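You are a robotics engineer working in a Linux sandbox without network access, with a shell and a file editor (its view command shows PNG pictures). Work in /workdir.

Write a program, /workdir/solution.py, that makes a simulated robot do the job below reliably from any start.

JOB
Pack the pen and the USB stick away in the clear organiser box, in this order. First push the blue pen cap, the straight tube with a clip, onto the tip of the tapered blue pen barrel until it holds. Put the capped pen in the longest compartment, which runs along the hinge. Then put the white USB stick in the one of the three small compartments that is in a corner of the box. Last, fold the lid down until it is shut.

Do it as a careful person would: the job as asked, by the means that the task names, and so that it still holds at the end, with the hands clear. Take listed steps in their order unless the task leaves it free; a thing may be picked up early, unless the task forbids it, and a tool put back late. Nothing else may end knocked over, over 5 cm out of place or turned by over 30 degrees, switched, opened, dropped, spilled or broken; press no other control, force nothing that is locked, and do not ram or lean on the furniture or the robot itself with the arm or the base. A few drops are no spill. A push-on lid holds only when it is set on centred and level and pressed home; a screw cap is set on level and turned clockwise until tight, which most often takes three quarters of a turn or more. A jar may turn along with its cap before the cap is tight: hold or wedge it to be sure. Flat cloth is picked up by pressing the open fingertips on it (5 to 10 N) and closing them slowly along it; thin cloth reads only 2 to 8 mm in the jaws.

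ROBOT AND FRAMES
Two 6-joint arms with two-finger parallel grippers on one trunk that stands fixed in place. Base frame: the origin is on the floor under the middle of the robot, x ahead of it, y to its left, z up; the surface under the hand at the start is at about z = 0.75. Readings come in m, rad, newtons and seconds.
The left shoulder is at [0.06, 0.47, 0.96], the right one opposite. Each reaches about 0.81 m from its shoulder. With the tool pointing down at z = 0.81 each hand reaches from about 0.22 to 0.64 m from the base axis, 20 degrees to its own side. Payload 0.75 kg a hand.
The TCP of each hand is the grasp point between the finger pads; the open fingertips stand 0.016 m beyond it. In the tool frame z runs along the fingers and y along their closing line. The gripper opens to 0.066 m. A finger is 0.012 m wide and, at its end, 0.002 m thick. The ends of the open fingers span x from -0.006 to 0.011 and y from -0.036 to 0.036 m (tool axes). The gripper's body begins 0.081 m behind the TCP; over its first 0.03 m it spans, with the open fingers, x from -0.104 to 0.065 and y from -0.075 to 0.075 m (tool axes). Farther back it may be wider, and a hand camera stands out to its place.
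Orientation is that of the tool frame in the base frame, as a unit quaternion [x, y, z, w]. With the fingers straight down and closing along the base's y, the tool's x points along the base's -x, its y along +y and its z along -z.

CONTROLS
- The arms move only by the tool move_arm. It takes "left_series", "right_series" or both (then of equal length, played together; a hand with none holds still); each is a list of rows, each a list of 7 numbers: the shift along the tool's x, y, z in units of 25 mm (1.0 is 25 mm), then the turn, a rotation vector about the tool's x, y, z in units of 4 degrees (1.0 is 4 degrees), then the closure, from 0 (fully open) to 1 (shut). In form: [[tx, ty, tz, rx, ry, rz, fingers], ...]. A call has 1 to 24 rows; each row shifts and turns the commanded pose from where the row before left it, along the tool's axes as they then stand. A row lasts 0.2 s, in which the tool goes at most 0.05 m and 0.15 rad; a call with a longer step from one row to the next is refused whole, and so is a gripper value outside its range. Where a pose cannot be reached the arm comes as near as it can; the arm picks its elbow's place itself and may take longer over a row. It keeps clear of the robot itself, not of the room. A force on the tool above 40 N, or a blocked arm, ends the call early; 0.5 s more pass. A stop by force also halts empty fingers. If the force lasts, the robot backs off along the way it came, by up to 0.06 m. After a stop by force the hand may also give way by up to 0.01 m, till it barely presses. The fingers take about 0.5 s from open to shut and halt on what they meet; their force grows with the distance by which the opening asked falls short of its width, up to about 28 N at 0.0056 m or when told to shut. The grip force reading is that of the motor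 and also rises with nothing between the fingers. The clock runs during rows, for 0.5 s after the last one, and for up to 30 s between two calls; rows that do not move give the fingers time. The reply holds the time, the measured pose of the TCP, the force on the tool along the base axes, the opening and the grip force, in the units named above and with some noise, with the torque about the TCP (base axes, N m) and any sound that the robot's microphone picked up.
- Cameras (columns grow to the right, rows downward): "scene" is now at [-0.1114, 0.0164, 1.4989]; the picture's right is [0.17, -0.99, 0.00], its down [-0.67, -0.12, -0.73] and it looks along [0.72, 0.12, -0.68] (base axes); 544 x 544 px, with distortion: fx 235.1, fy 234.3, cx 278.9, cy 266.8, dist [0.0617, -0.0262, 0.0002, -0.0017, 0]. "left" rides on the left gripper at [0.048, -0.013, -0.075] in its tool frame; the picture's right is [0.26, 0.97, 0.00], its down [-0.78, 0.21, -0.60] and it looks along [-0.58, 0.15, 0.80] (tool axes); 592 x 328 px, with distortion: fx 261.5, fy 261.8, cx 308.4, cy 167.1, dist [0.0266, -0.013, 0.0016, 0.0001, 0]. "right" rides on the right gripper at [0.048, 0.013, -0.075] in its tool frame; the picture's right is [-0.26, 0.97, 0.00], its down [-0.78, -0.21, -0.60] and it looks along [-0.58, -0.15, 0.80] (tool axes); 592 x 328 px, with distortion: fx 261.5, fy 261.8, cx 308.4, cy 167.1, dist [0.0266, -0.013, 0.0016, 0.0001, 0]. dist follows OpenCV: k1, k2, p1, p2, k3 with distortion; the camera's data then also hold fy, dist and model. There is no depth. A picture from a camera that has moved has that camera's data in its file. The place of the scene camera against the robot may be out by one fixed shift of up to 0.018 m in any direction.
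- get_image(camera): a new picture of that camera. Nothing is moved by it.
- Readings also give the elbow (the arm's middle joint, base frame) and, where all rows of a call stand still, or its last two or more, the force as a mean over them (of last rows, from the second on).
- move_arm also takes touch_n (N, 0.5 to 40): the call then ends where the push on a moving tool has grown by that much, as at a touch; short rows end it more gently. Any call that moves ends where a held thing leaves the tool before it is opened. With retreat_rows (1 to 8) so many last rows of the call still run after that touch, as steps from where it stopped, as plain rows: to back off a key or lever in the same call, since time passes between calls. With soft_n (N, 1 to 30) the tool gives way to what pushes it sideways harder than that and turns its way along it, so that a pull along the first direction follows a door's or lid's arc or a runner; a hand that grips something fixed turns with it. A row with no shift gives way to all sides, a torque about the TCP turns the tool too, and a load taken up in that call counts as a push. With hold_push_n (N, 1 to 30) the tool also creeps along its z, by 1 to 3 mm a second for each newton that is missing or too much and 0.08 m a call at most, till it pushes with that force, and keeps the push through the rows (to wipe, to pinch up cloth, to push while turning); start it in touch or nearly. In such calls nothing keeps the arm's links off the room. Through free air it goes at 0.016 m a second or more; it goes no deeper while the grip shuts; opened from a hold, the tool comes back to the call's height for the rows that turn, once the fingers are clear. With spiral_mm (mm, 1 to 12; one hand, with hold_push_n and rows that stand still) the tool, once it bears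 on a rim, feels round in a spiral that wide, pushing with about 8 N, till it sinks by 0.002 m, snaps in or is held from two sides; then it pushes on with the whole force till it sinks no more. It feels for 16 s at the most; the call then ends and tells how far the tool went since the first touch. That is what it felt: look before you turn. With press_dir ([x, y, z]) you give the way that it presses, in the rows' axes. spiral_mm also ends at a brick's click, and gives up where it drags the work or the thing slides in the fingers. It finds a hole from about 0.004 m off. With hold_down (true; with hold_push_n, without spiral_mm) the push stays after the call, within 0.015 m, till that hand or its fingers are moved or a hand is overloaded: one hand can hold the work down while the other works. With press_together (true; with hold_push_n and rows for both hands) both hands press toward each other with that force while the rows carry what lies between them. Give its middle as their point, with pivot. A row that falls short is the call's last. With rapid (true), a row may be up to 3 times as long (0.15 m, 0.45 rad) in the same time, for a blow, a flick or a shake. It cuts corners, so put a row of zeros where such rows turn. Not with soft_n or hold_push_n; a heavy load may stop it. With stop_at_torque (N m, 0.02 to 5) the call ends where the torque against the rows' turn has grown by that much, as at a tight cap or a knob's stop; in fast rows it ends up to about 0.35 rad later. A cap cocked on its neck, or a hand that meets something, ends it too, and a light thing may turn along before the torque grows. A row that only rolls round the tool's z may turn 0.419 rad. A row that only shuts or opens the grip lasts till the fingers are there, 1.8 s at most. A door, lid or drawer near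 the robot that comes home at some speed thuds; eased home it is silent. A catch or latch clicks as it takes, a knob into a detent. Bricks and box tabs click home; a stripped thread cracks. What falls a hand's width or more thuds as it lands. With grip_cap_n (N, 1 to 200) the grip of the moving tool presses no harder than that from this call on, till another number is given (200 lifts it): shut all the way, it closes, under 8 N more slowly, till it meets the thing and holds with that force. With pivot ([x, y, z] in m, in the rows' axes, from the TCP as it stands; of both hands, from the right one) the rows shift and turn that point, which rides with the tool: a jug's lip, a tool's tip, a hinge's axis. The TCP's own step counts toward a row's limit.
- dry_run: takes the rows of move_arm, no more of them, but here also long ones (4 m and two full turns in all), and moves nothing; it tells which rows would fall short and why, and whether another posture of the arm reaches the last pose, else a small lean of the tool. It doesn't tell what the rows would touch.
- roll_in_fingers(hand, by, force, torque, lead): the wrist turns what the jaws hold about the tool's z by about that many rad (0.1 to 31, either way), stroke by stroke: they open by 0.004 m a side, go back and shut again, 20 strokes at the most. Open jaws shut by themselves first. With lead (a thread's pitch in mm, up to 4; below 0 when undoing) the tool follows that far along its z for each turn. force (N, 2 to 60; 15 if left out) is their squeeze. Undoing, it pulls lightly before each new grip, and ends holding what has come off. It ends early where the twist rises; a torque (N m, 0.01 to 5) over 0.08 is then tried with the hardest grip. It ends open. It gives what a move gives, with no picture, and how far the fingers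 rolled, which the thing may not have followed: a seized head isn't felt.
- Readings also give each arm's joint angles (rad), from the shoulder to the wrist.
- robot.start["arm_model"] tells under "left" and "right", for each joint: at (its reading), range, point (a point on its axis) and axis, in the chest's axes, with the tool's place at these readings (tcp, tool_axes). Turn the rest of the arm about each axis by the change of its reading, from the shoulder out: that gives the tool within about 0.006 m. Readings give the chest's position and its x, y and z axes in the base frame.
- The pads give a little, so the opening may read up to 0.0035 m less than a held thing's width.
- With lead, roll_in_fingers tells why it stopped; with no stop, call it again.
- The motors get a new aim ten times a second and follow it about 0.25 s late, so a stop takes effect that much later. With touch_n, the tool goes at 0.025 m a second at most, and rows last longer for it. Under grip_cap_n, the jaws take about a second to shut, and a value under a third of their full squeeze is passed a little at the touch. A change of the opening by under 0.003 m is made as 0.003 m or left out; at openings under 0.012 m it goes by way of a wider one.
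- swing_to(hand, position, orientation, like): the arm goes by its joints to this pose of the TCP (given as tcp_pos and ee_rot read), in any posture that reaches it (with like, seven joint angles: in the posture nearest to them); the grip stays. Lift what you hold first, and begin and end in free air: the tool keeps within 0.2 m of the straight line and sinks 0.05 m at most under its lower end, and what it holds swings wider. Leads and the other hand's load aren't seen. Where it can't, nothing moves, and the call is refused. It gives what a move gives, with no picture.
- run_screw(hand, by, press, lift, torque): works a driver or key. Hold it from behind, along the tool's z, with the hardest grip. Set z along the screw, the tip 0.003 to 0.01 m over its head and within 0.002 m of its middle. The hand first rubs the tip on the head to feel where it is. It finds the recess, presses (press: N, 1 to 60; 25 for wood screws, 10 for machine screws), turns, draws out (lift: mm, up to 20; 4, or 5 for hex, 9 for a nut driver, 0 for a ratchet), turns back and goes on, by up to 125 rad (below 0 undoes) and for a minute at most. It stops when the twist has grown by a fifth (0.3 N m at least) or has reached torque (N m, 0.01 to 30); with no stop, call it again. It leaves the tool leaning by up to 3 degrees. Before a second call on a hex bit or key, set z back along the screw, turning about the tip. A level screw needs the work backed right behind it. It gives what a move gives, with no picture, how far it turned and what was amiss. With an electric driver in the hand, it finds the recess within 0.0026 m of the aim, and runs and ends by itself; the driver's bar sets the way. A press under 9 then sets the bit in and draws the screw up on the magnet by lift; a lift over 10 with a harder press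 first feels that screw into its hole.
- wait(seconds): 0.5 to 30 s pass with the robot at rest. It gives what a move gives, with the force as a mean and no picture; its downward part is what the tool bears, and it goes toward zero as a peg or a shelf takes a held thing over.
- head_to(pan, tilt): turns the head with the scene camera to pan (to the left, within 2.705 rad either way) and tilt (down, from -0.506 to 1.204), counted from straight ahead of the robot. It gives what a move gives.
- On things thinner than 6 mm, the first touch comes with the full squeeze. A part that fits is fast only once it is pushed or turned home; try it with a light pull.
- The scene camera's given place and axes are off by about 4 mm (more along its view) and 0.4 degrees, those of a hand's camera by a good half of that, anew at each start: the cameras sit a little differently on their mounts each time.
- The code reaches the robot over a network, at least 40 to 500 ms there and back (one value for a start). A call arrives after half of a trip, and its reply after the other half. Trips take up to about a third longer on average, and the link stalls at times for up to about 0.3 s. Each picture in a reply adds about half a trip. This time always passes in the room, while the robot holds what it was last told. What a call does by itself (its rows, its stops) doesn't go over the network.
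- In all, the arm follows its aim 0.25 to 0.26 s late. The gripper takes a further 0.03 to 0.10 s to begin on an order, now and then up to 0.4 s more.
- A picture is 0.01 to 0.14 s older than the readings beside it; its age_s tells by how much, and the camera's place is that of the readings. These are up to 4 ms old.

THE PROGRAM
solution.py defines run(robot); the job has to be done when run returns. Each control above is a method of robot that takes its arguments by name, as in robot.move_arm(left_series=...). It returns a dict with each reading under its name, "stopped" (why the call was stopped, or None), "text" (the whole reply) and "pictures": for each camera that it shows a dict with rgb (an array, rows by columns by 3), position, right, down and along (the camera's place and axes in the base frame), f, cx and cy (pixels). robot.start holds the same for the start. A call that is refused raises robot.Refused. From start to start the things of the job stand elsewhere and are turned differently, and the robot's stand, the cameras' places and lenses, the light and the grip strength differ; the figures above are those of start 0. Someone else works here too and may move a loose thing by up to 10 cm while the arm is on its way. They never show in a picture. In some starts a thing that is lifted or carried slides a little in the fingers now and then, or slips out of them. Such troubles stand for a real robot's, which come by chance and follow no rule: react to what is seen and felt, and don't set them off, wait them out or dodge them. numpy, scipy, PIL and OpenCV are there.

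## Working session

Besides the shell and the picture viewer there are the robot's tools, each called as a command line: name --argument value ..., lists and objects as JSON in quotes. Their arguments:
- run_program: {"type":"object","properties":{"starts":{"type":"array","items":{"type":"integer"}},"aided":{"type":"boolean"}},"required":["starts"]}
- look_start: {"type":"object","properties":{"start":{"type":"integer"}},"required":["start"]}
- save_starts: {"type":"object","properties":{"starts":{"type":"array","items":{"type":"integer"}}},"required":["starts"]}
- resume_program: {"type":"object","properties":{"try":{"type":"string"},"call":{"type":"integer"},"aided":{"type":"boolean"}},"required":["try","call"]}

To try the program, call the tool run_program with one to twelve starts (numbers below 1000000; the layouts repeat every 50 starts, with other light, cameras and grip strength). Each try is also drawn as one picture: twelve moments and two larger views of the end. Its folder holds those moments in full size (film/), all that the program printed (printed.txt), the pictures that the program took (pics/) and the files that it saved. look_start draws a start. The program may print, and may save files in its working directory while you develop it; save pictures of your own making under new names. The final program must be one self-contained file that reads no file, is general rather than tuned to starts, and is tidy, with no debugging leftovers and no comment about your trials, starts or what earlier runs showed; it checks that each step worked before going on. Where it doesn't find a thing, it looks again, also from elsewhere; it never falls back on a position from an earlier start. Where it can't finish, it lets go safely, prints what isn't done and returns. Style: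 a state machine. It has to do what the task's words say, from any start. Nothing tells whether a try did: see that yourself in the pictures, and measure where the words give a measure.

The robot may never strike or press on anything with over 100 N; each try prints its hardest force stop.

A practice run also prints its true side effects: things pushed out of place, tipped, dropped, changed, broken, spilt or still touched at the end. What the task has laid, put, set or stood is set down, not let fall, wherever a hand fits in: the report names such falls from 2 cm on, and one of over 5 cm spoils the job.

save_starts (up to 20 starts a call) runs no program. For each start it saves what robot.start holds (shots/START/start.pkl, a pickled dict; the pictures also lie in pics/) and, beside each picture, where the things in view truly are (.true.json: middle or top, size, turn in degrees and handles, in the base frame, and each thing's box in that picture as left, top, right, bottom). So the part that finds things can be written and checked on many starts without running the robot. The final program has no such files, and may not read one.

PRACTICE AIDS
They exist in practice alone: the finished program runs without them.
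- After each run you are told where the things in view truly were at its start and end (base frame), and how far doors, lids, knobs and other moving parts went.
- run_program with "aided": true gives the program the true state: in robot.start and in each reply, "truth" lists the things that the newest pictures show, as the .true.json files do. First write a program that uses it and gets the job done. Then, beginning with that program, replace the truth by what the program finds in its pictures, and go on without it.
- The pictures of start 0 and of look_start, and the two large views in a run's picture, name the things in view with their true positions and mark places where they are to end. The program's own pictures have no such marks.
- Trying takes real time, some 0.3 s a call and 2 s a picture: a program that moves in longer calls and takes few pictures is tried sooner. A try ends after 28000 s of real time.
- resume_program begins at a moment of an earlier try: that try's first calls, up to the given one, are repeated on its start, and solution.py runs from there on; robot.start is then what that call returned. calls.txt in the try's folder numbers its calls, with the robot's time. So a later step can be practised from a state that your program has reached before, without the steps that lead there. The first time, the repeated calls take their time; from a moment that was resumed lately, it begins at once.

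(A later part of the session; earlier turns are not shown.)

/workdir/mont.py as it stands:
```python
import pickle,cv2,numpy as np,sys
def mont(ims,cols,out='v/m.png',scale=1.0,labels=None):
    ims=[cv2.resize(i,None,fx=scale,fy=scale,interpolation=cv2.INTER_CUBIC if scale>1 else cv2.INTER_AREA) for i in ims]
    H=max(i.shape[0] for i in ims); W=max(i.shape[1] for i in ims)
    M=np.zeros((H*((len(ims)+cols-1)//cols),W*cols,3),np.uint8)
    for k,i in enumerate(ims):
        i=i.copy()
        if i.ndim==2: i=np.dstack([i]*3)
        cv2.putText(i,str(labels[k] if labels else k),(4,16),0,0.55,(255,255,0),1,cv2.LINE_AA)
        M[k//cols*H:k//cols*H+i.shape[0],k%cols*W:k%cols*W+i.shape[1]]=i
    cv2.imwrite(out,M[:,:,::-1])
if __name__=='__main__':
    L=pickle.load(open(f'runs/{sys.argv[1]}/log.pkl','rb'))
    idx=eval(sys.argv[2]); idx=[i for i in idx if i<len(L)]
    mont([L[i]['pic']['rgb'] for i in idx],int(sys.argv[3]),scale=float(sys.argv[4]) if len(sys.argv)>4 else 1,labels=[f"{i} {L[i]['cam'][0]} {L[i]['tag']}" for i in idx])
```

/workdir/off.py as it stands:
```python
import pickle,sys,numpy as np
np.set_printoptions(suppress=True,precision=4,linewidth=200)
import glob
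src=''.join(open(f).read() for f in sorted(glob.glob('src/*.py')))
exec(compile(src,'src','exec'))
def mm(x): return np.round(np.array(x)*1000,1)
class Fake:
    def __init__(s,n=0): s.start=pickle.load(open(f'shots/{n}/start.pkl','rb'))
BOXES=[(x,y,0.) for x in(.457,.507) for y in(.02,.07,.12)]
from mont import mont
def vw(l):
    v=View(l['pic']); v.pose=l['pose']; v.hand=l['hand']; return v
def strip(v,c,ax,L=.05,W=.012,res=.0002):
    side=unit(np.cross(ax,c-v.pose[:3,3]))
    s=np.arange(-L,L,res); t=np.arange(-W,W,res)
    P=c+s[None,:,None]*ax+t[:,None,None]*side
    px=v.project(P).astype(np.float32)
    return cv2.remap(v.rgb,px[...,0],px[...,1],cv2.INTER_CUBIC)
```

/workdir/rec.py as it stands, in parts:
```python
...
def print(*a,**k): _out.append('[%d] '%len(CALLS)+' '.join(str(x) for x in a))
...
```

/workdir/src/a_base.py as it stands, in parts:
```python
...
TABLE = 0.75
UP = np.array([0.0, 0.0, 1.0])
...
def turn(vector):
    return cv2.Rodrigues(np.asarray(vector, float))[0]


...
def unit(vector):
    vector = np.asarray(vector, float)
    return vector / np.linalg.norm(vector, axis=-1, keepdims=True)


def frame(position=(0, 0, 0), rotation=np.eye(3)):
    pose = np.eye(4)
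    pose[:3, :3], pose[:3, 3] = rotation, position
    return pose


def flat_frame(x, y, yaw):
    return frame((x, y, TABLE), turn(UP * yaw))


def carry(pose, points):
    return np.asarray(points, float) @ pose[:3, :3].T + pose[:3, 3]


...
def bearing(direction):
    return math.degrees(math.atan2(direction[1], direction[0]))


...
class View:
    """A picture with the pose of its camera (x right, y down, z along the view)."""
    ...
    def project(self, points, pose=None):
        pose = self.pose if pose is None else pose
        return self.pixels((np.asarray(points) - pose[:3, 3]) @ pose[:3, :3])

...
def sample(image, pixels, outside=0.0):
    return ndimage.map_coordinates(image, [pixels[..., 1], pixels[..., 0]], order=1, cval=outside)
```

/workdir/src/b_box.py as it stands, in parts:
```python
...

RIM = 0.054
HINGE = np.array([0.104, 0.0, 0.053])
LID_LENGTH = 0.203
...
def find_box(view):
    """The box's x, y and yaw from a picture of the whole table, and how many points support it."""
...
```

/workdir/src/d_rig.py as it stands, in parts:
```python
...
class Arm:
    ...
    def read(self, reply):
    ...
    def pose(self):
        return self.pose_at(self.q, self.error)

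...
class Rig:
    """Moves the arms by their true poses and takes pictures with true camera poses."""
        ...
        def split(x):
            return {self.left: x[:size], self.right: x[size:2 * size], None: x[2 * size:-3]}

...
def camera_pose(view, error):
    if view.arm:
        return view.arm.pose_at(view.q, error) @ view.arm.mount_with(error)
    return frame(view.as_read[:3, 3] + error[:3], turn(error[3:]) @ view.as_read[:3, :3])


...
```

View /workdir/v/m.png

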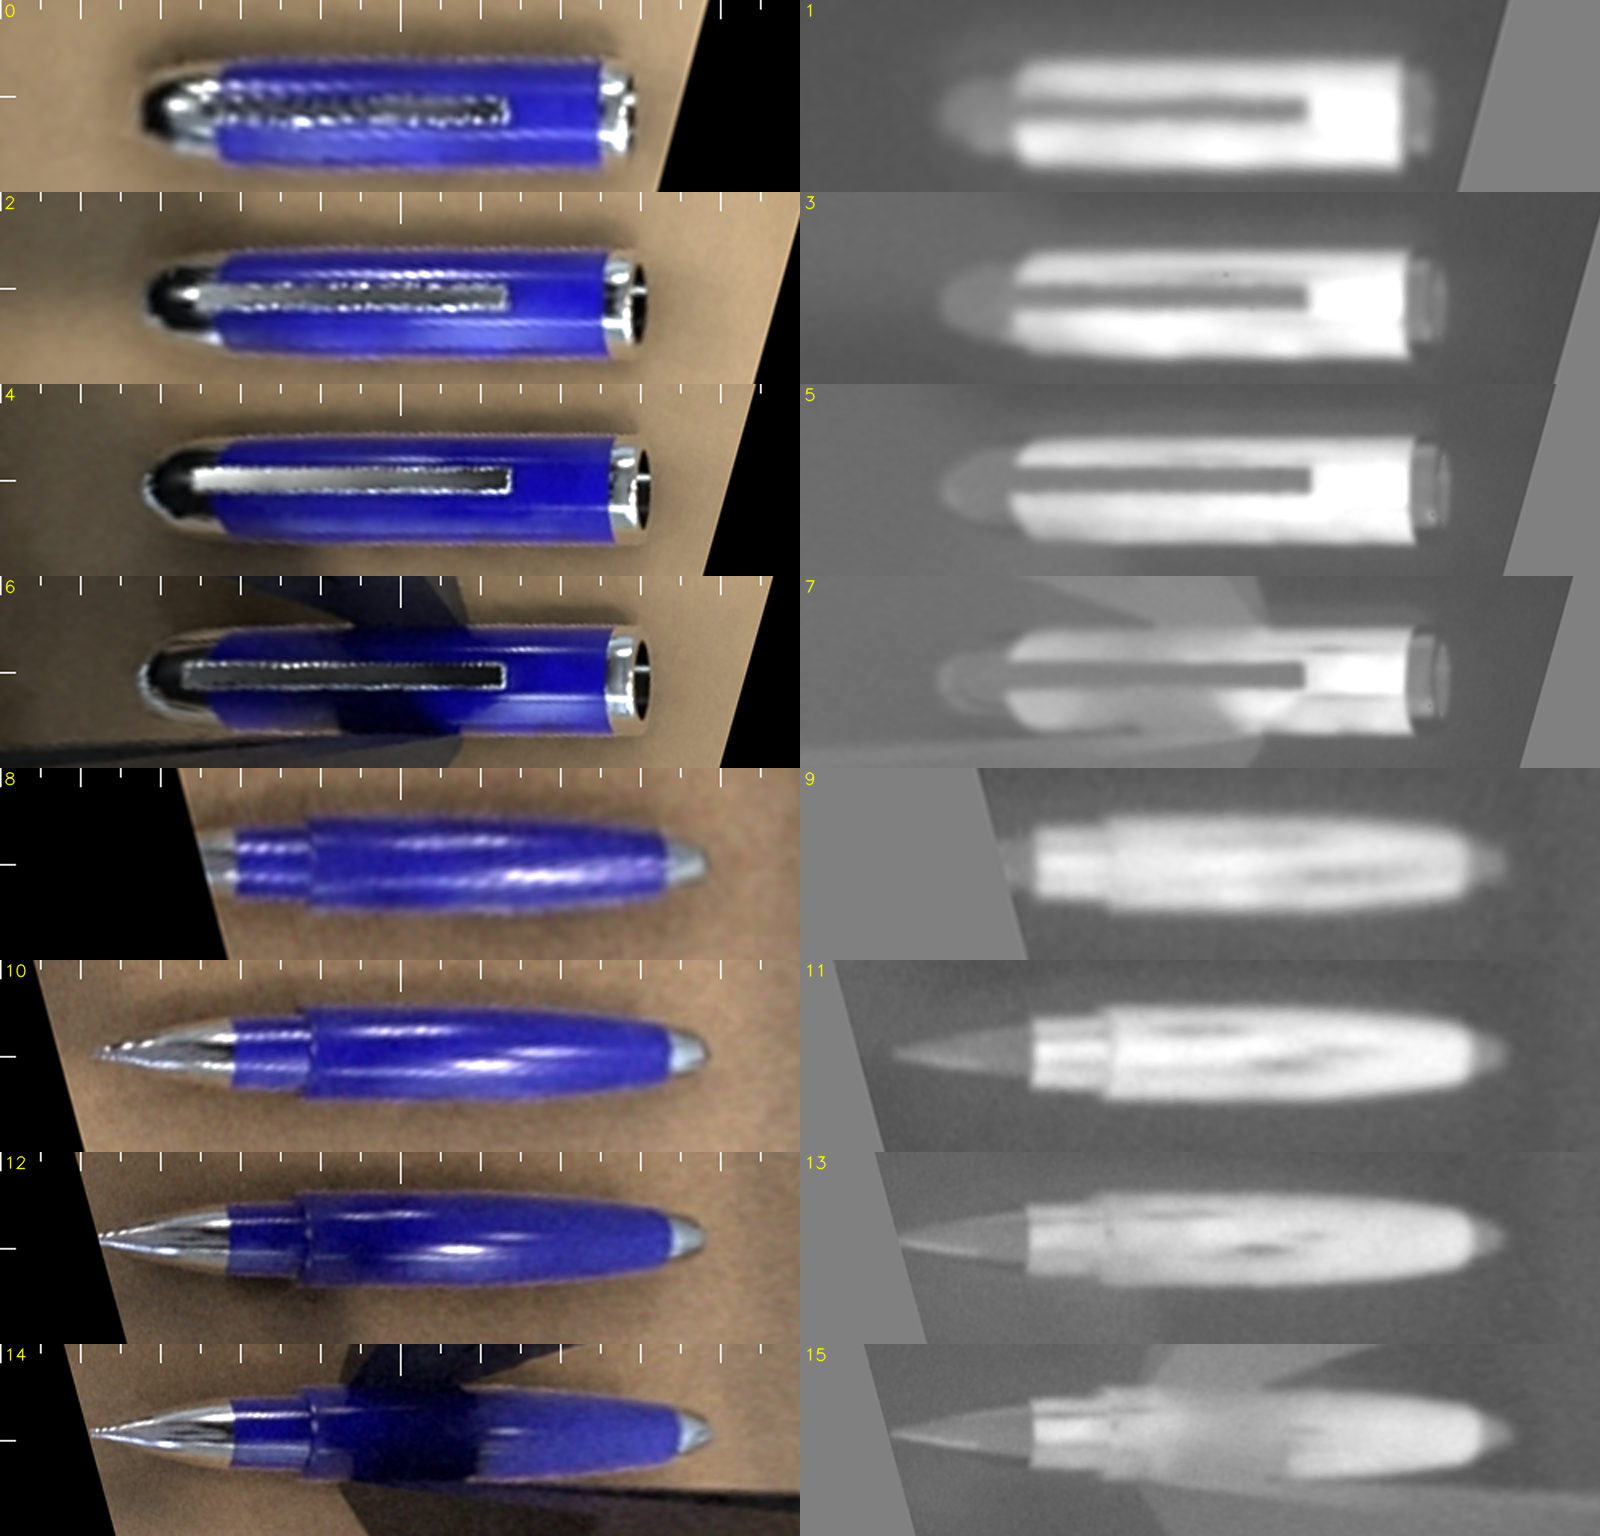

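```bash
cd /workdir && cat > t5.py <<'E'
from off import *
import json
L=pickle.load(open('log9.pkl','rb'))
for t in L[0]['truth']: print(t)
ims=[]
rig=Rig(Fake())
# recompute calibrated poses for the calibration views
EL=np.r_[np.radians([-0.169,0.5651,-1.3728,1.4374,1.722,-2.174]),np.array([0.5,3.6,-1.7,2,0,2.2])/1e3,np.radians([-0.7536,-0.3895,-0.2524])]
ER=np.r_[np.radians([-1.3101,0.2141,-0.3903,4.4463,-0.2027,-2.4909]),np.array([-1.2,-5.4,2.4,-1.9,-0.7,5.4])/1e3,np.radians([-0.1896,0.0095,0.114])]
V=[]
for l in L[:11]:
    v=View(l['pic']); v.arm={'left':rig.left,'right':rig.right,'scene':None}[l['cam']]
    if v.arm: v.arm.read(l['read']); v.q=v.arm.q
    v.pose=camera_pose(v,{'left':EL,'right':ER,'scene':np.array([0.0063,0.0051,-0.0129,-0.0005,-0.0023,0.0079])}[l['cam']]); V.append(v)
c=np.array([.364+.0012,-.149-.0009,.757]); a=np.radians(-48)
for i in (0,6,7,8,9,10):
    v=V[i]; s=np.arange(-.05,.05,.0004); ax=np.array([np.cos(a),np.sin(a),0]); sd=np.cross(UP,ax)
    px=v.project(c+s[None,:,None]*ax+s[:,None,None]*sd).astype(np.float32)
    im=np.clip(cv2.remap(v.rgb,px[...,0],px[...,1],cv2.INTER_CUBIC),0,255).astype(np.uint8); im[:6,::25]=255; im[::25,:6]=255; ims.append(im)
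mont(ims,6,out='v/a.png',scale=1.2)
box=flat_frame(0.4582,0.0691,0.0029)
ims=[]
for i in (0,1,4,5,6,9):
    v=V[i]; im=cv2.resize(v.rgb.astype(np.uint8),None,fx=2,fy=2,interpolation=cv2.INTER_CUBIC)
    th=np.radians(86); up=np.array([-np.cos(th),0,np.sin(th)]); n=np.array([np.sin(th),0,np.cos(th)])
    for off,col in((0,(255,0,0)),(.02,(0,255,0))):
        P=[HINGE+up*u+n*off+[0,y,0] for u in np.arange(0,.201,.02) for y in(-.17,.17)]+[HINGE+up*.2+n*off+[0,y,0] for y in np.arange(-.16,.161,.02)]
        for p in v.project(carry(box,P)): cv2.circle(im,tuple((p*2+.5).round().astype(int).tolist()),1,col,-1)
    if i==0: im=cv2.resize(im[360:600,370:680],None,fx=2.7,fy=2.7)
    ims.append(im)
mont(ims,2,out='v/b.png',scale=.76)
A=cv2.imread('v/a.png');B=cv2.imread('v/b.png');w=min(A.shape[1],B.shape[1]);cv2.imwrite('v/m.png',np.vstack([A[:,:w],B[:,:w]]))
E
python3 t5.py
```

```text
{'name': 'pen barrel', 'centre': [0.29, 0.0, 0.756], 'size': [0.012, 0.012, 0.076], 'yaw': -90.0, 'tilt': 90, 'foot_top_z': [0.75, 0.762]}
{'name': "organiser's long back compartment", 'top': [0.504, 0.018, 0.752], 'size': [0.231, 0.096], 'yaw': -90.0}
{'name': 'wide USB stick', 'centre': [0.364, -0.149, 0.755], 'size': [0.061, 0.024, 0.011], 'yaw': -48.0, 'tilt': 0, 'foot_top_z': [0.75, 0.761]}
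{'name': "organiser's right small compartment", 'top': [0.411, -0.056, 0.752], 'size': [0.082, 0.086], 'yaw': -90.0}
{'name': 'organiser lid', 'centre': [0.564, 0.07, 0.904], 'handles': [[0.549, 0.036, 1.004]], 'moves': 'turns', 'axis': [0.0, 1.0, 0.0], 'pivot': [0.561, 0.07, 0.803], 'now': 86.0, 'shut_open': [0.0, 191.0]}
{'name': 'pen cap', 'centre': [0.259, 0.15, 0.758], 'size': [0.014, 0.016, 0.062], 'yaw': -90.0, 'tilt': 90, 'foot_top_z': [0.75, 0.766]}
{'name': 'organiser latch', 'centre': [0.543, 0.07, 1.01], 'handles': [[0.537, 0.07, 1.013]], 'moves': 'turns', 'axis': [0.0, 1.0, 0.0], 'pivot': [0.552, 0.07, 1.006], 'now': 26.0, 'shut_open': [0.0, 80.0]}
{'name': 'organiser box', 'centre': [0.457, 0.07, 0.777], 'size': [0.341, 0.196, 0.055], 'yaw': -90.0, 'tilt': 0, 'foot_top_z': [0.75, 0.805]}
```

View /workdir/v/m.png

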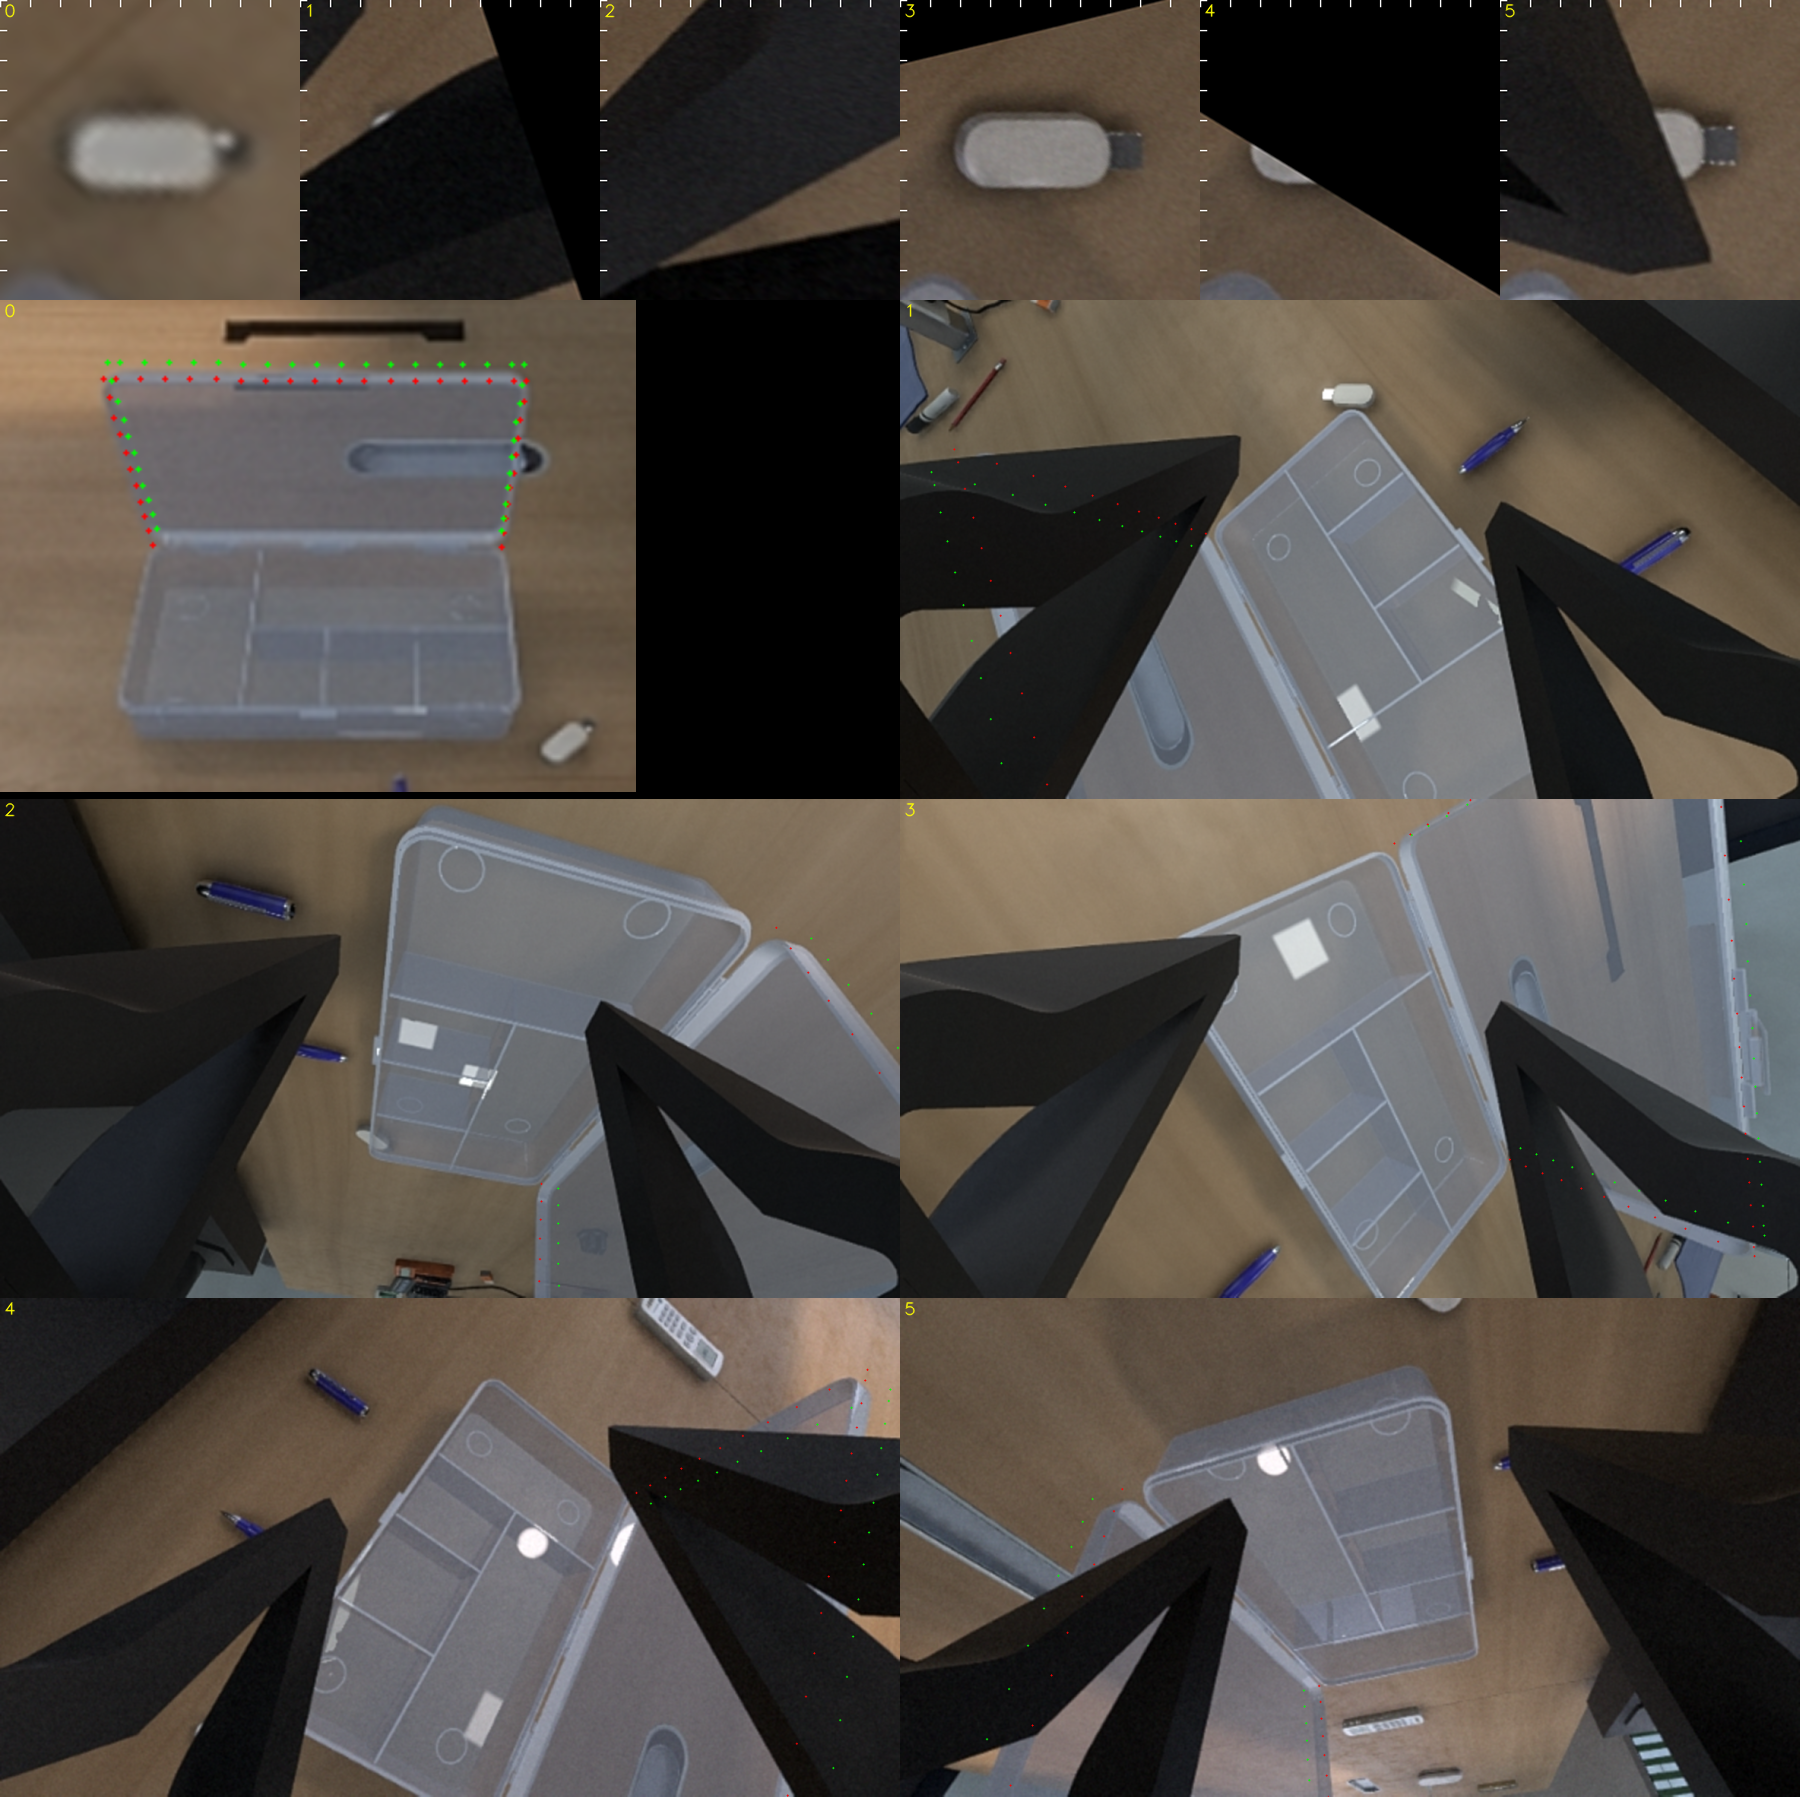

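```bash
cd /workdir && cat > t6.py <<'E'
from off import *
import json,glob
ims=[];lab=[]
for n in range(30):
    s=pickle.load(open(f'shots/{n}/start.pkl','rb')); v=View(s['pictures']['scene'])
    T={t['name']:t for t in json.load(open(glob.glob(f'shots/{n}/pics/*scene.true.json')[0]))} if 1 else 0
    xs,ys=np.arange(.62,.17,-.0015),np.arange(.3,-.45,-.0015)
    g=np.stack([*np.meshgrid(xs,ys,indexing='ij'),np.full((len(xs),len(ys)),.757)],-1)
    px=v.project(g).astype(np.float32); P=cv2.remap(v.rgb,px[...,0],px[...,1],cv2.INTER_LINEAR)
    woody=P[...,0]>1.15*P[...,2]+4
    wood=np.median(P[woody],0); N=P/wood*[130,105,80]
    ims.append(np.clip(N,0,255).astype(np.uint8)); lab.append(f"{n} {wood.astype(int)}")
mont(ims,5,labels=lab,scale=.75)
E
python3 - <<'E'
import json,glob
print(glob.glob('/workdir/shots/3/pics/*')); print(str(json.load(open(glob.glob('/workdir/shots/3/pics/*scene.true.json')[0])))[:400])
E
sed -i '/json.load/d' t6.py; python3 t6.py
```

```text
['/workdir/shots/3/pics/000_scene.png', '/workdir/shots/3/pics/000_left.json', '/workdir/shots/3/pics/000_left.png', '/workdir/shots/3/pics/000_scene.json', '/workdir/shots/3/pics/000_scene.true.json', '/workdir/shots/3/pics/000_right.true.json', '/workdir/shots/3/pics/000_right.png', '/workdir/shots/3/pics/000_left.true.json', '/workdir/shots/3/pics/000_right.json']
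{'time_s': 0.0, 'things': [{'name': 'pen barrel', 'centre': [0.29, 0.0, 0.756], 'size': [0.012, 0.012, 0.076], 'yaw': -90.0, 'tilt': 90, 'foot_top_z': [0.75, 0.762], 'box': [317, 352, 321, 374]}, {'name': "organiser's long back compartment", 'top': [0.504, 0.018, 0.752], 'size': [0.231, 0.096], 'yaw': -90.0}, {'name': 'wide USB stick', 'centre': [0.347, -0.149, 0.755], 'size': [0.061, 0.024, 0.011
```

View /workdir/v/m.png

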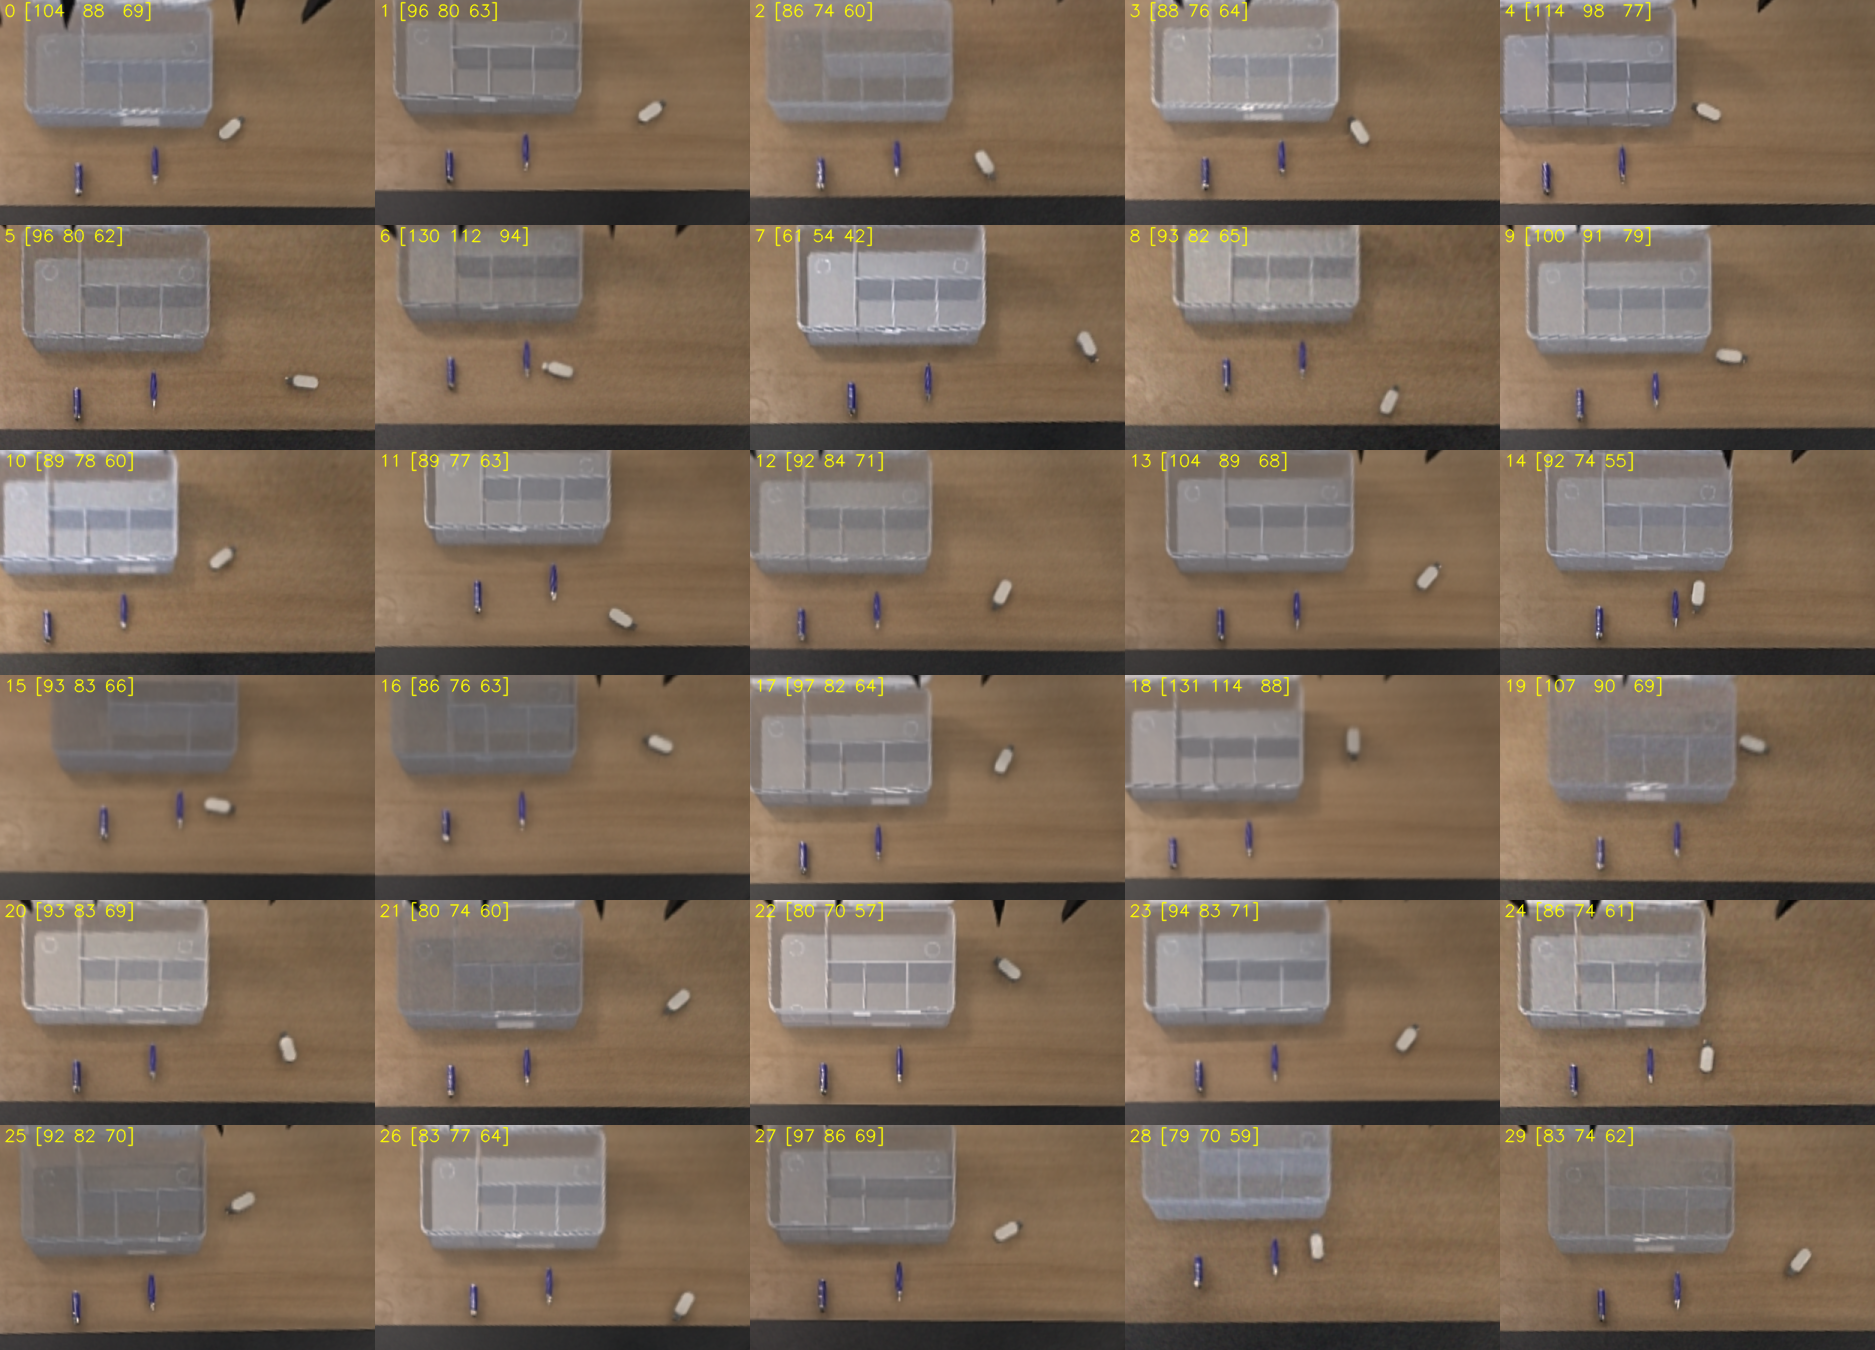

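```bash
cd /workdir && cat > src/c_pieces.py <<'E'

# ---------------------------------------------------------------- the loose pieces
# A piece's frame: origin in its middle, x toward its head (the cap's mouth, the barrel's tip,
# the stick's plug, the pen's barrel), z up as it lies.

WOOD = np.array([130.0, 105.0, 80.0])


def blueness(rgb):
    return np.clip(((rgb[..., 2] - rgb[..., :2].max(-1)) / (rgb[..., 2] + 12) - 0.08) / 0.36, 0, 1)


def whiteness(rgb):
    return np.clip(np.minimum(rgb[..., 1:].min(-1) - 0.6 * rgb[..., 0], rgb[..., 1] - 75) / 50, 0, 1)


class Piece:
    """A kind of loose thing. Its profile lists x and half width, in mm, of its blue or white parts."""

    def __init__(self, name, tint, profiles, length, height, grip_at):
        self.name, self.tint, self.length, self.height, self.grip_at = name, tint, length, height, grip_at
        self.profiles = [np.array(profile) / 1000 for profile in profiles]
        self.span = np.array([self.profiles[0][0, 0], self.profiles[-1][-1, 0]])
        self.width = 2 * np.interp(grip_at, *np.vstack(self.profiles).T)
        self.girth = 2 * np.interp(np.linspace(*self.span), *np.vstack(self.profiles).T).mean()
        self.is_round = tint is blueness

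    def body(self):
        """Points on the piece's surface, for keeping it clear of other things."""
        return np.array([[x, y * self.width / 2, z * self.height / 2] for x in np.linspace(-0.5, 0.5, 12) * self.length
                         for y, z in ((1, 0), (-1, 0), (0, 1), (0, -1))])

    def outline(self, eye):
        """Points on the edge of the coloured parts as seen from the eye, and their outward directions."""
        near = unit(eye * [0, 1, 1]) if self.is_round else UP * np.sign(eye[2])
        along = np.array([1.0, 0, 0])
        side, rows = np.cross(near, along), []
        for profile in self.profiles:
            for x in np.arange(profile[0, 0] + 0.001, profile[-1, 0], 0.002):
                rows += [[x * along + way * np.interp(x, *profile.T) * side, way * side] for way in (-1, 1)]
            for (x, radius), way in ((profile[0], -1), (profile[-1], 1)):
                rows += [[x * along + radius * (math.sin(a) * side + math.cos(a) * near * self.is_round), way * along]
                         for a in np.linspace(-0.9, 0.9, 10)]
        return np.moveaxis(rows, 1, 0)


CAP = Piece("pen cap", blueness, [[(-20.8, 5.8), (-16, 6.3), (-10, 6.6), (27.2, 6.6)]], 0.062, 0.0136, -0.004)
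BARREL = Piece("pen barrel", blueness, [[(-33.5, 3.3), (-26, 4.7), (-18, 5.4), (-10, 5.8), (2, 5.8), (11.9, 5.6),
                                         (12.1, 4.4), (21, 4.3)]], 0.076, 0.012, -0.004)
PEN = Piece("capped pen", blueness, [[(-45.8, 5.8), (-41, 6.3), (-35, 6.6), (2.2, 6.6)],
                                     [(6.1, 5.6), (16, 5.8), (28, 5.8), (36, 5.4), (44, 4.7), (51.5, 3.3)]],
            0.112, 0.0136, -0.008)
STICK = Piece("USB stick", whiteness, [[(-30.5, 4), (-28, 8.5), (-24, 11.3), (-19, 12), (9, 12), (14, 11.3),
                                        (18, 8.5), (20.5, 4)]], 0.061, 0.011, -0.003)
CAP_IN_PEN = frame((-0.025, 0, 0))
BARREL_IN_PEN = frame((0.018, 0, 0), turn(UP * math.pi))


def balanced(view, points):
    """The picture with its light evened out, so that the bare table at the points has its usual colour."""
    pixels = view.project(points)
    colours = np.stack([sample(view.rgb[..., c], pixels) for c in range(3)], -1)
    wooden = colours[colours[:, 0] > 1.1 * colours[:, 2] + 4]
    return view.rgb * (WOOD / np.median(wooden, 0) if len(wooden) > 20 else 1)


def table_grid(low, high, cell):
    xs, ys = np.arange(low[0], high[0], cell), np.arange(low[1], high[1], cell)
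    return np.stack([*np.meshgrid(xs, ys, indexing="ij"), np.full((len(xs), len(ys)), TABLE + 0.007)], -1)


class Patch:
    """A patch of a piece's colour on the table."""

    def __init__(self, points, cell):
        self.axis = np.linalg.eigh(np.cov(points.T))[1][:, -1]
        low, high = np.percentile((points - points.mean(0)) @ self.axis, [0.3, 99.7])
        self.centre = points.mean(0) + self.axis * (low + high) / 2
        self.length = high - low + cell
        self.girth = len(points) * cell ** 2 / self.length

    def misfit(self, piece):
        """Under 1 where the patch has the size of the piece."""
        return math.hypot((self.length - np.ptp(piece.span)) / 0.006, (self.girth / piece.girth - 1) / 0.2)


def find_patches(view, piece, low, high, cell, box):
    """The patches of the piece's colour between two corners on the table."""
    grid = table_grid(low, high, cell)
    rgb = balanced(view, grid[::8, ::8].reshape(-1, 3))
    plan = sample(piece.tint(cv2.GaussianBlur(rgb, (0, 0), 0.6)), view.project(grid))
    if not piece.is_round:
        for height in (0.007, RIM / 2, RIM):
            sight = grid + (view.pose[:3, 3] - grid) * (height - 0.007) / (view.pose[2, 3] - grid[0, 0, 2])
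            plan[(np.abs(carry(np.linalg.inv(box), sight)[..., :2]) < BOX_HALF + 0.003).all(-1)] = 0
    disc = cv2.getStructuringElement(cv2.MORPH_ELLIPSE, (round(0.0035 / cell) * 2 + 1,) * 2)
    labels, _ = ndimage.label(cv2.morphologyEx((plan > 0.45).astype(np.uint8), cv2.MORPH_CLOSE, disc))
    patches = []
    for label, part in enumerate(ndimage.find_objects(labels), 1):
        points = grid[part][labels[part] == label]
        if 0.1 < len(points) * cell ** 2 / (np.ptp(piece.span) * piece.girth) < 3:
            patches.append(Patch(points, cell))
    return patches


def lying_pose(view, piece, patch):
    """The piece's pose. Of the patch's two ends, one has more bare metal beyond it than the other."""
    stubs = piece.length / 2 + piece.span * [1, -1]
    beyond = patch.length / 2 + np.linspace(stubs.min() + 0.002, stubs.max() - 0.001, 8)
    rgb = balanced(view, table_grid(patch.centre - 0.06, patch.centre + 0.06, 0.004).reshape(-1, 3))
    warmth = (rgb[..., 0] - rgb[..., 2]) / (rgb[..., 0] + rgb[..., 2] + 20)
    wood = [np.mean([sample(warmth, view.project(patch.centre + way * beyond[:, None] * patch.axis + side))
                     for side in np.outer([-0.001, 0, 0.001], np.cross(UP, patch.axis))]) for way in (1, -1)]
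    head = patch.axis * (1 if (wood[0] < wood[1]) == (stubs[1] > stubs[0]) else -1)
    middle = patch.centre - head * piece.span.mean()
    return frame((*middle[:2], TABLE + piece.height / 2), turn(UP * math.atan2(head[1], head[0])))


class OutlineMatch:
    """The edges in a picture that lie within reach (pixels) of the outline of a piece at this pose."""

    def __init__(self, view, piece, pose, reach, search=0):
        self.view = view
        rgb = cv2.GaussianBlur(view.rgb, (0, 0), 0.8)
        tint = piece.tint(rgb if piece.is_round else rgb * 190 / np.percentile(rgb[:200, 250:370], 90, (0, 1)))
        points, outward = piece.outline(carry(np.linalg.inv(pose), view.pose[:3, 3]))
        pixels = view.project(carry(pose, points))
        along = unit(view.project(carry(pose, points + [0.001, 0, 0])) - pixels)
        across = along[:, ::-1] * [-1, 1]
        across *= np.sign(((view.project(carry(pose, points + 0.001 * outward)) - pixels) * across).sum(1))[:, None]
        normals = np.where(outward[:, :1] == 0, across, along * outward[:, :1])

        def edge(places):
            return np.nan_to_num(sample(tint, places - 1.5 * normals, np.nan) - sample(tint, places + 1.5 * normals, np.nan))

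        shifts = np.mgrid[-search:search + 1:2, -search:search + 1:2].reshape(2, -1).T
        fits = np.maximum(edge(pixels + shifts[:, None]), 0).sum(1)
        pixels = pixels + shifts[(fits * np.exp(-(shifts ** 2).sum(1) / (2.5 * search + 1) ** 2)).argmax()]
        steps = np.arange(-reach, reach + 0.01, 0.5)
        strength = edge(pixels + steps[:, None, None] * normals)
        best = (strength * np.exp(-0.3 * (steps[:, None] / reach) ** 2)).argmax(0)
        found = (strength.max(0) > 0.3) & (best > 0) & (best < len(steps) - 1)
        self.points, self.normals = points[found], normals[found]
        self.pixels = (pixels + steps[best, None] * normals)[found]

    def misses(self, pose):
        return ((self.view.project(carry(pose, self.points)) - self.pixels) * self.normals).sum(1)

    def support(self, pose):
        return int((np.abs(self.misses(pose)) < 1.5).sum())
E
python3 - <<'E'
s=open('/workdir/src/b_box.py').read()
s=s.replace("RIM = 0.054\n","BOX_HALF = np.array([0.098, 0.1705])\nRIM = 0.054\n")
open('/workdir/src/b_box.py','w').write(s)
E
cat > t7.py <<'E'
from off import *
import json,time
for n in range(30):
    s=pickle.load(open(f'shots/{n}/start.pkl','rb')); v=View(s['pictures']['scene'])
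    T={t['name']:t for t in json.load(open(f'shots/{n}/pics/000_scene.true.json'))['things']}
    place,sup=find_box(v); box=flat_frame(*place); off=np.r_[place[:2]-T['organiser box']['centre'][:2],0]
    out=[]; t0=time.time()
    for P,names in((CAP,('pen cap','pen barrel')),(STICK,('wide USB stick',))):
        for p in find_patches(v,P,(.17,-.5),(.65,.45),.0015,box):
            d={k:np.linalg.norm((p.centre-off-T[k]['centre'])[:2]) for k in names}; k=min(d,key=d.get)
            out.append(f"{k.split()[1][:3] if d[k]<.025 else '??'+P.name[:3]+str(p.centre[:2].round(2))} {p.length*1e3:.0f}x{p.girth*1e3:.0f}")
    print(n,out)
print(time.time()-t0)
L=pickle.load(open('log9.pkl','rb')); box=flat_frame(0.4582,0.0691,0.0029)
for i,P in((11,CAP),(12,CAP),(13,CAP),(16,BARREL),(17,BARREL),(18,BARREL)):
    v=vw(L[i]); c=np.array([t for t in L[i]['truth'] if t['name']==P.name][0]['centre'])
    for p in find_patches(v,P,c-.1,c+.1,.0005,box):
        T=lying_pose(v,P,p); print(i,mm([p.length,p.girth]),[round(p.misfit(Q),2) for Q in(CAP,BARREL,PEN)],mm(T[:3,3]-c),round(bearing(T[:3,0]),1))
print([mm([np.ptp(P.span),P.girth,P.width]) for P in(CAP,BARREL,PEN,STICK)])
E
python3 t7.py
```

```text
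0 ['bar 41x6', '??USB[0.24 0.15] 24x9', '??USB[ 0.26 -0.01] 17x8', 'USB 54x21', '??USB[0.5  0.25] 198x4', '??USB[0.63 0.22] 92x36']
1 ['cap 31x4', 'bar 37x5', 'USB 52x22', '??USB[ 0.53 -0.11] 195x3', '??USB[0.47 0.26] 79x3', '??USB[0.57 0.26] 109x2']
2 ['bar 39x6', '??USB[0.28 0.16] 64x12', '??USB[0.28 0.01] 18x9', 'USB 52x22', '??USB[0.48 0.27] 126x2', '??USB[ 0.52 -0.1 ] 181x2']
3 ['bar 42x7', '??USB[0.23 0.3 ] 20x7', '??USB[0.25 0.14] 19x9', '??USB[0.26 0.33] 25x10', 'USB 52x23', '??USB[0.51 0.25] 198x4', '??USB[0.63 0.23] 59x19']
4 ['cap 36x5', 'bar 38x4', '??USB[0.22 0.36] 19x7', '??USB[0.27 0.21] 62x9', 'USB 51x22', '??USB[ 0.5  -0.05] 190x4', '??USB[0.5  0.32] 190x2']
5 ['cap 41x4', 'bar 44x7', '??USB[0.29 0.15] 21x7', 'USB 51x21', '??USB[ 0.5  -0.12] 196x4', '??USB[0.51 0.26] 190x2']
6 ['bar 34x4', '??USB[0.31 0.34] 26x9', 'USB 63x21', '??USB[0.35 0.15] 20x9', '??USB[ 0.56 -0.11] 178x2']
7 ['cap 47x8', 'bar 44x7', 'USB 52x24', '??USB[0.52 0.21] 199x4']
8 ['USB 51x22', '??USB[0.32 0.1 ] 48x5', '??USB[ 0.56 -0.17] 180x4', '??USB[0.5  0.21] 73x2']
9 ['bar 43x6', '??USB[0.27 0.14] 60x9', 'USB 53x22', '??USB[ 0.5  -0.12] 187x3', '??USB[0.5  0.25] 183x2']
10 ['bar 33x3', '??USB[0.22 0.36] 15x8', '??USB[0.27 0.21] 66x12', '??USB[0.29 0.06] 62x4', 'USB 54x23']
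11 ['cap 34x4', 'bar 35x5', 'USB 51x22', '??USB[0.33 0.1 ] 65x6', '??USB[ 0.33 -0.06] 20x8', '??USB[ 0.56 -0.17] 171x4', '??USB[0.51 0.2 ] 61x2']
12 ['cap 39x4', 'bar 41x7', '??USB[0.25 0.2 ] 20x7', 'USB 52x22', '??USB[ 0.51 -0.06] 178x2', '??USB[0.46 0.31] 79x2']
13 ['cap 42x6', 'bar 42x6', 'USB 53x22', '??USB[ 0.52 -0.16] 198x4', '??USB[0.51 0.22] 197x3']
14 ['cap 37x5', 'bar 44x7', '??USB[0.27 0.1 ] 48x5', 'USB 51x22', '??USB[ 0.51 -0.16] 178x3', '??USB[0.52 0.21] 189x2', '??USB[0.64 0.17] 97x27']
15 ['bar 28x4', '??USB[0.32 0.1 ] 42x7', 'USB 52x23']
16 ['bar 31x5', '??USB[0.3  0.16] 19x10', '??USB[0.33 0.01] 15x8', '??USB[0.34 0.16] 34x7', 'USB 51x24', '??USB[0.52 0.27] 100x2']
17 ['cap 37x3', 'bar 37x5', '??USB[0.26 0.2 ] 62x10', '??USB[ 0.49 -0.06] 186x3', 'USB 53x22', '??USB[ 0.62 -0.05] 55x21']
18 ['??USB[0.24 0.35] 50x14', '??USB[0.27 0.21] 62x11', '??USB[0.25 0.39] 17x9', '??USB[0.27 0.05] 17x7', '??USB[ 0.5  -0.06] 184x3', '??USB[0.48 0.32] 143x2', 'USB 50x21']
19 ['bar 25x3', '??USB[0.27 0.1 ] 66x10', '??USB[ 0.27 -0.05] 16x8', '??USB[ 0.51 -0.19] 185x10', '??USB[0.51 0.2 ] 202x4']
20 ['bar 39x6', '??USB[0.25 0.15] 22x7', 'USB 52x23', '??USB[ 0.51 -0.12] 196x4']
21 ['bar 43x6', '??USB[0.26 0.15] 63x10', 'USB 52x22', '??USB[ 0.5  -0.11] 177x2', '??USB[0.62 0.25] 68x15']
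22 ['bar 43x4', '??USB[0.27 0.16] 60x9', '??USB[0.27 0.  ] 18x6', '??USB[ 0.5  -0.11] 193x4', '??USB[0.51 0.26] 194x3', 'USB 51x21']
23 ['cap 22x3', 'bar 37x6', '??USB[0.22 0.31] 24x14', '??USB[0.25 0.34] 36x10', '??USB[0.28 0.16] 44x11', 'USB 53x23', '??USB[0.5  0.27] 188x3', '??USB[ 0.51 -0.11] 193x4']
24 ['cap 40x4', 'bar 39x4', '??USB[0.26 0.16] 53x6', '??USB[0.26 0.  ] 17x7', 'USB 53x23', '??USB[0.5  0.27] 194x3']
25 ['cap 43x5', 'bar 45x8', '??USB[0.26 0.15] 36x4', '??USB[0.48 0.26] 145x2', 'USB 50x22']
26 ['cap 25x4', 'bar 38x5', 'USB 50x22', '??USB[0.26 0.11] 46x9', '??USB[ 0.27 -0.05] 17x7', '??USB[0.3  0.11] 16x7', '??USB[ 0.51 -0.16] 187x3']
27 ['bar 41x6', 'USB 52x23', '??USB[ 0.52 -0.11] 193x4', '??USB[0.53 0.27] 190x3', '??USB[0.64 0.21] 117x20']
28 ['cap 23x5', 'bar 39x6', '??USB[0.32 0.16] 48x8', '??USB[0.33 0.  ] 21x9', 'USB 56x23', '??USB[0.56 0.27] 178x6', '??USB[ 0.56 -0.11] 173x6']
29 ['cap 41x6', 'bar 44x6', '??USB[ 0.26 -0.05] 18x7', 'USB 52x22', '??USB[0.5 0.2] 185x2', '??USB[ 0.51 -0.17] 86x2']
0.1387941837310791
11 [48.  12.7] [0.14, 1.61, 8.22] [-0.9  1.3 -1.2] -0.2
12 [49.  12.4] [0.31, 1.38, 8.05] [-0.5  1.  -1.2] 0.6
13 [50.  12.7] [0.36, 1.4, 7.89] [-0.4  0.2 -1.2] 0.2
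16 [53.5 10. ] [1.47, 0.19, 7.34] [ 1.2 -1.   0. ] -179.8
17 [54.   9.9] [1.57, 0.18, 7.26] [ 1.  -1.2  0. ] -179.9
18 [54.5  9.5] [1.72, 0.34, 7.2] [ 0.7 -2.   0. ] 179.9
[array([48. , 13. , 13.2]), array([54.5, 10.2, 11.6]), array([97.3, 11.8, 13.2]), array([51. , 21.8, 24. ])]
```

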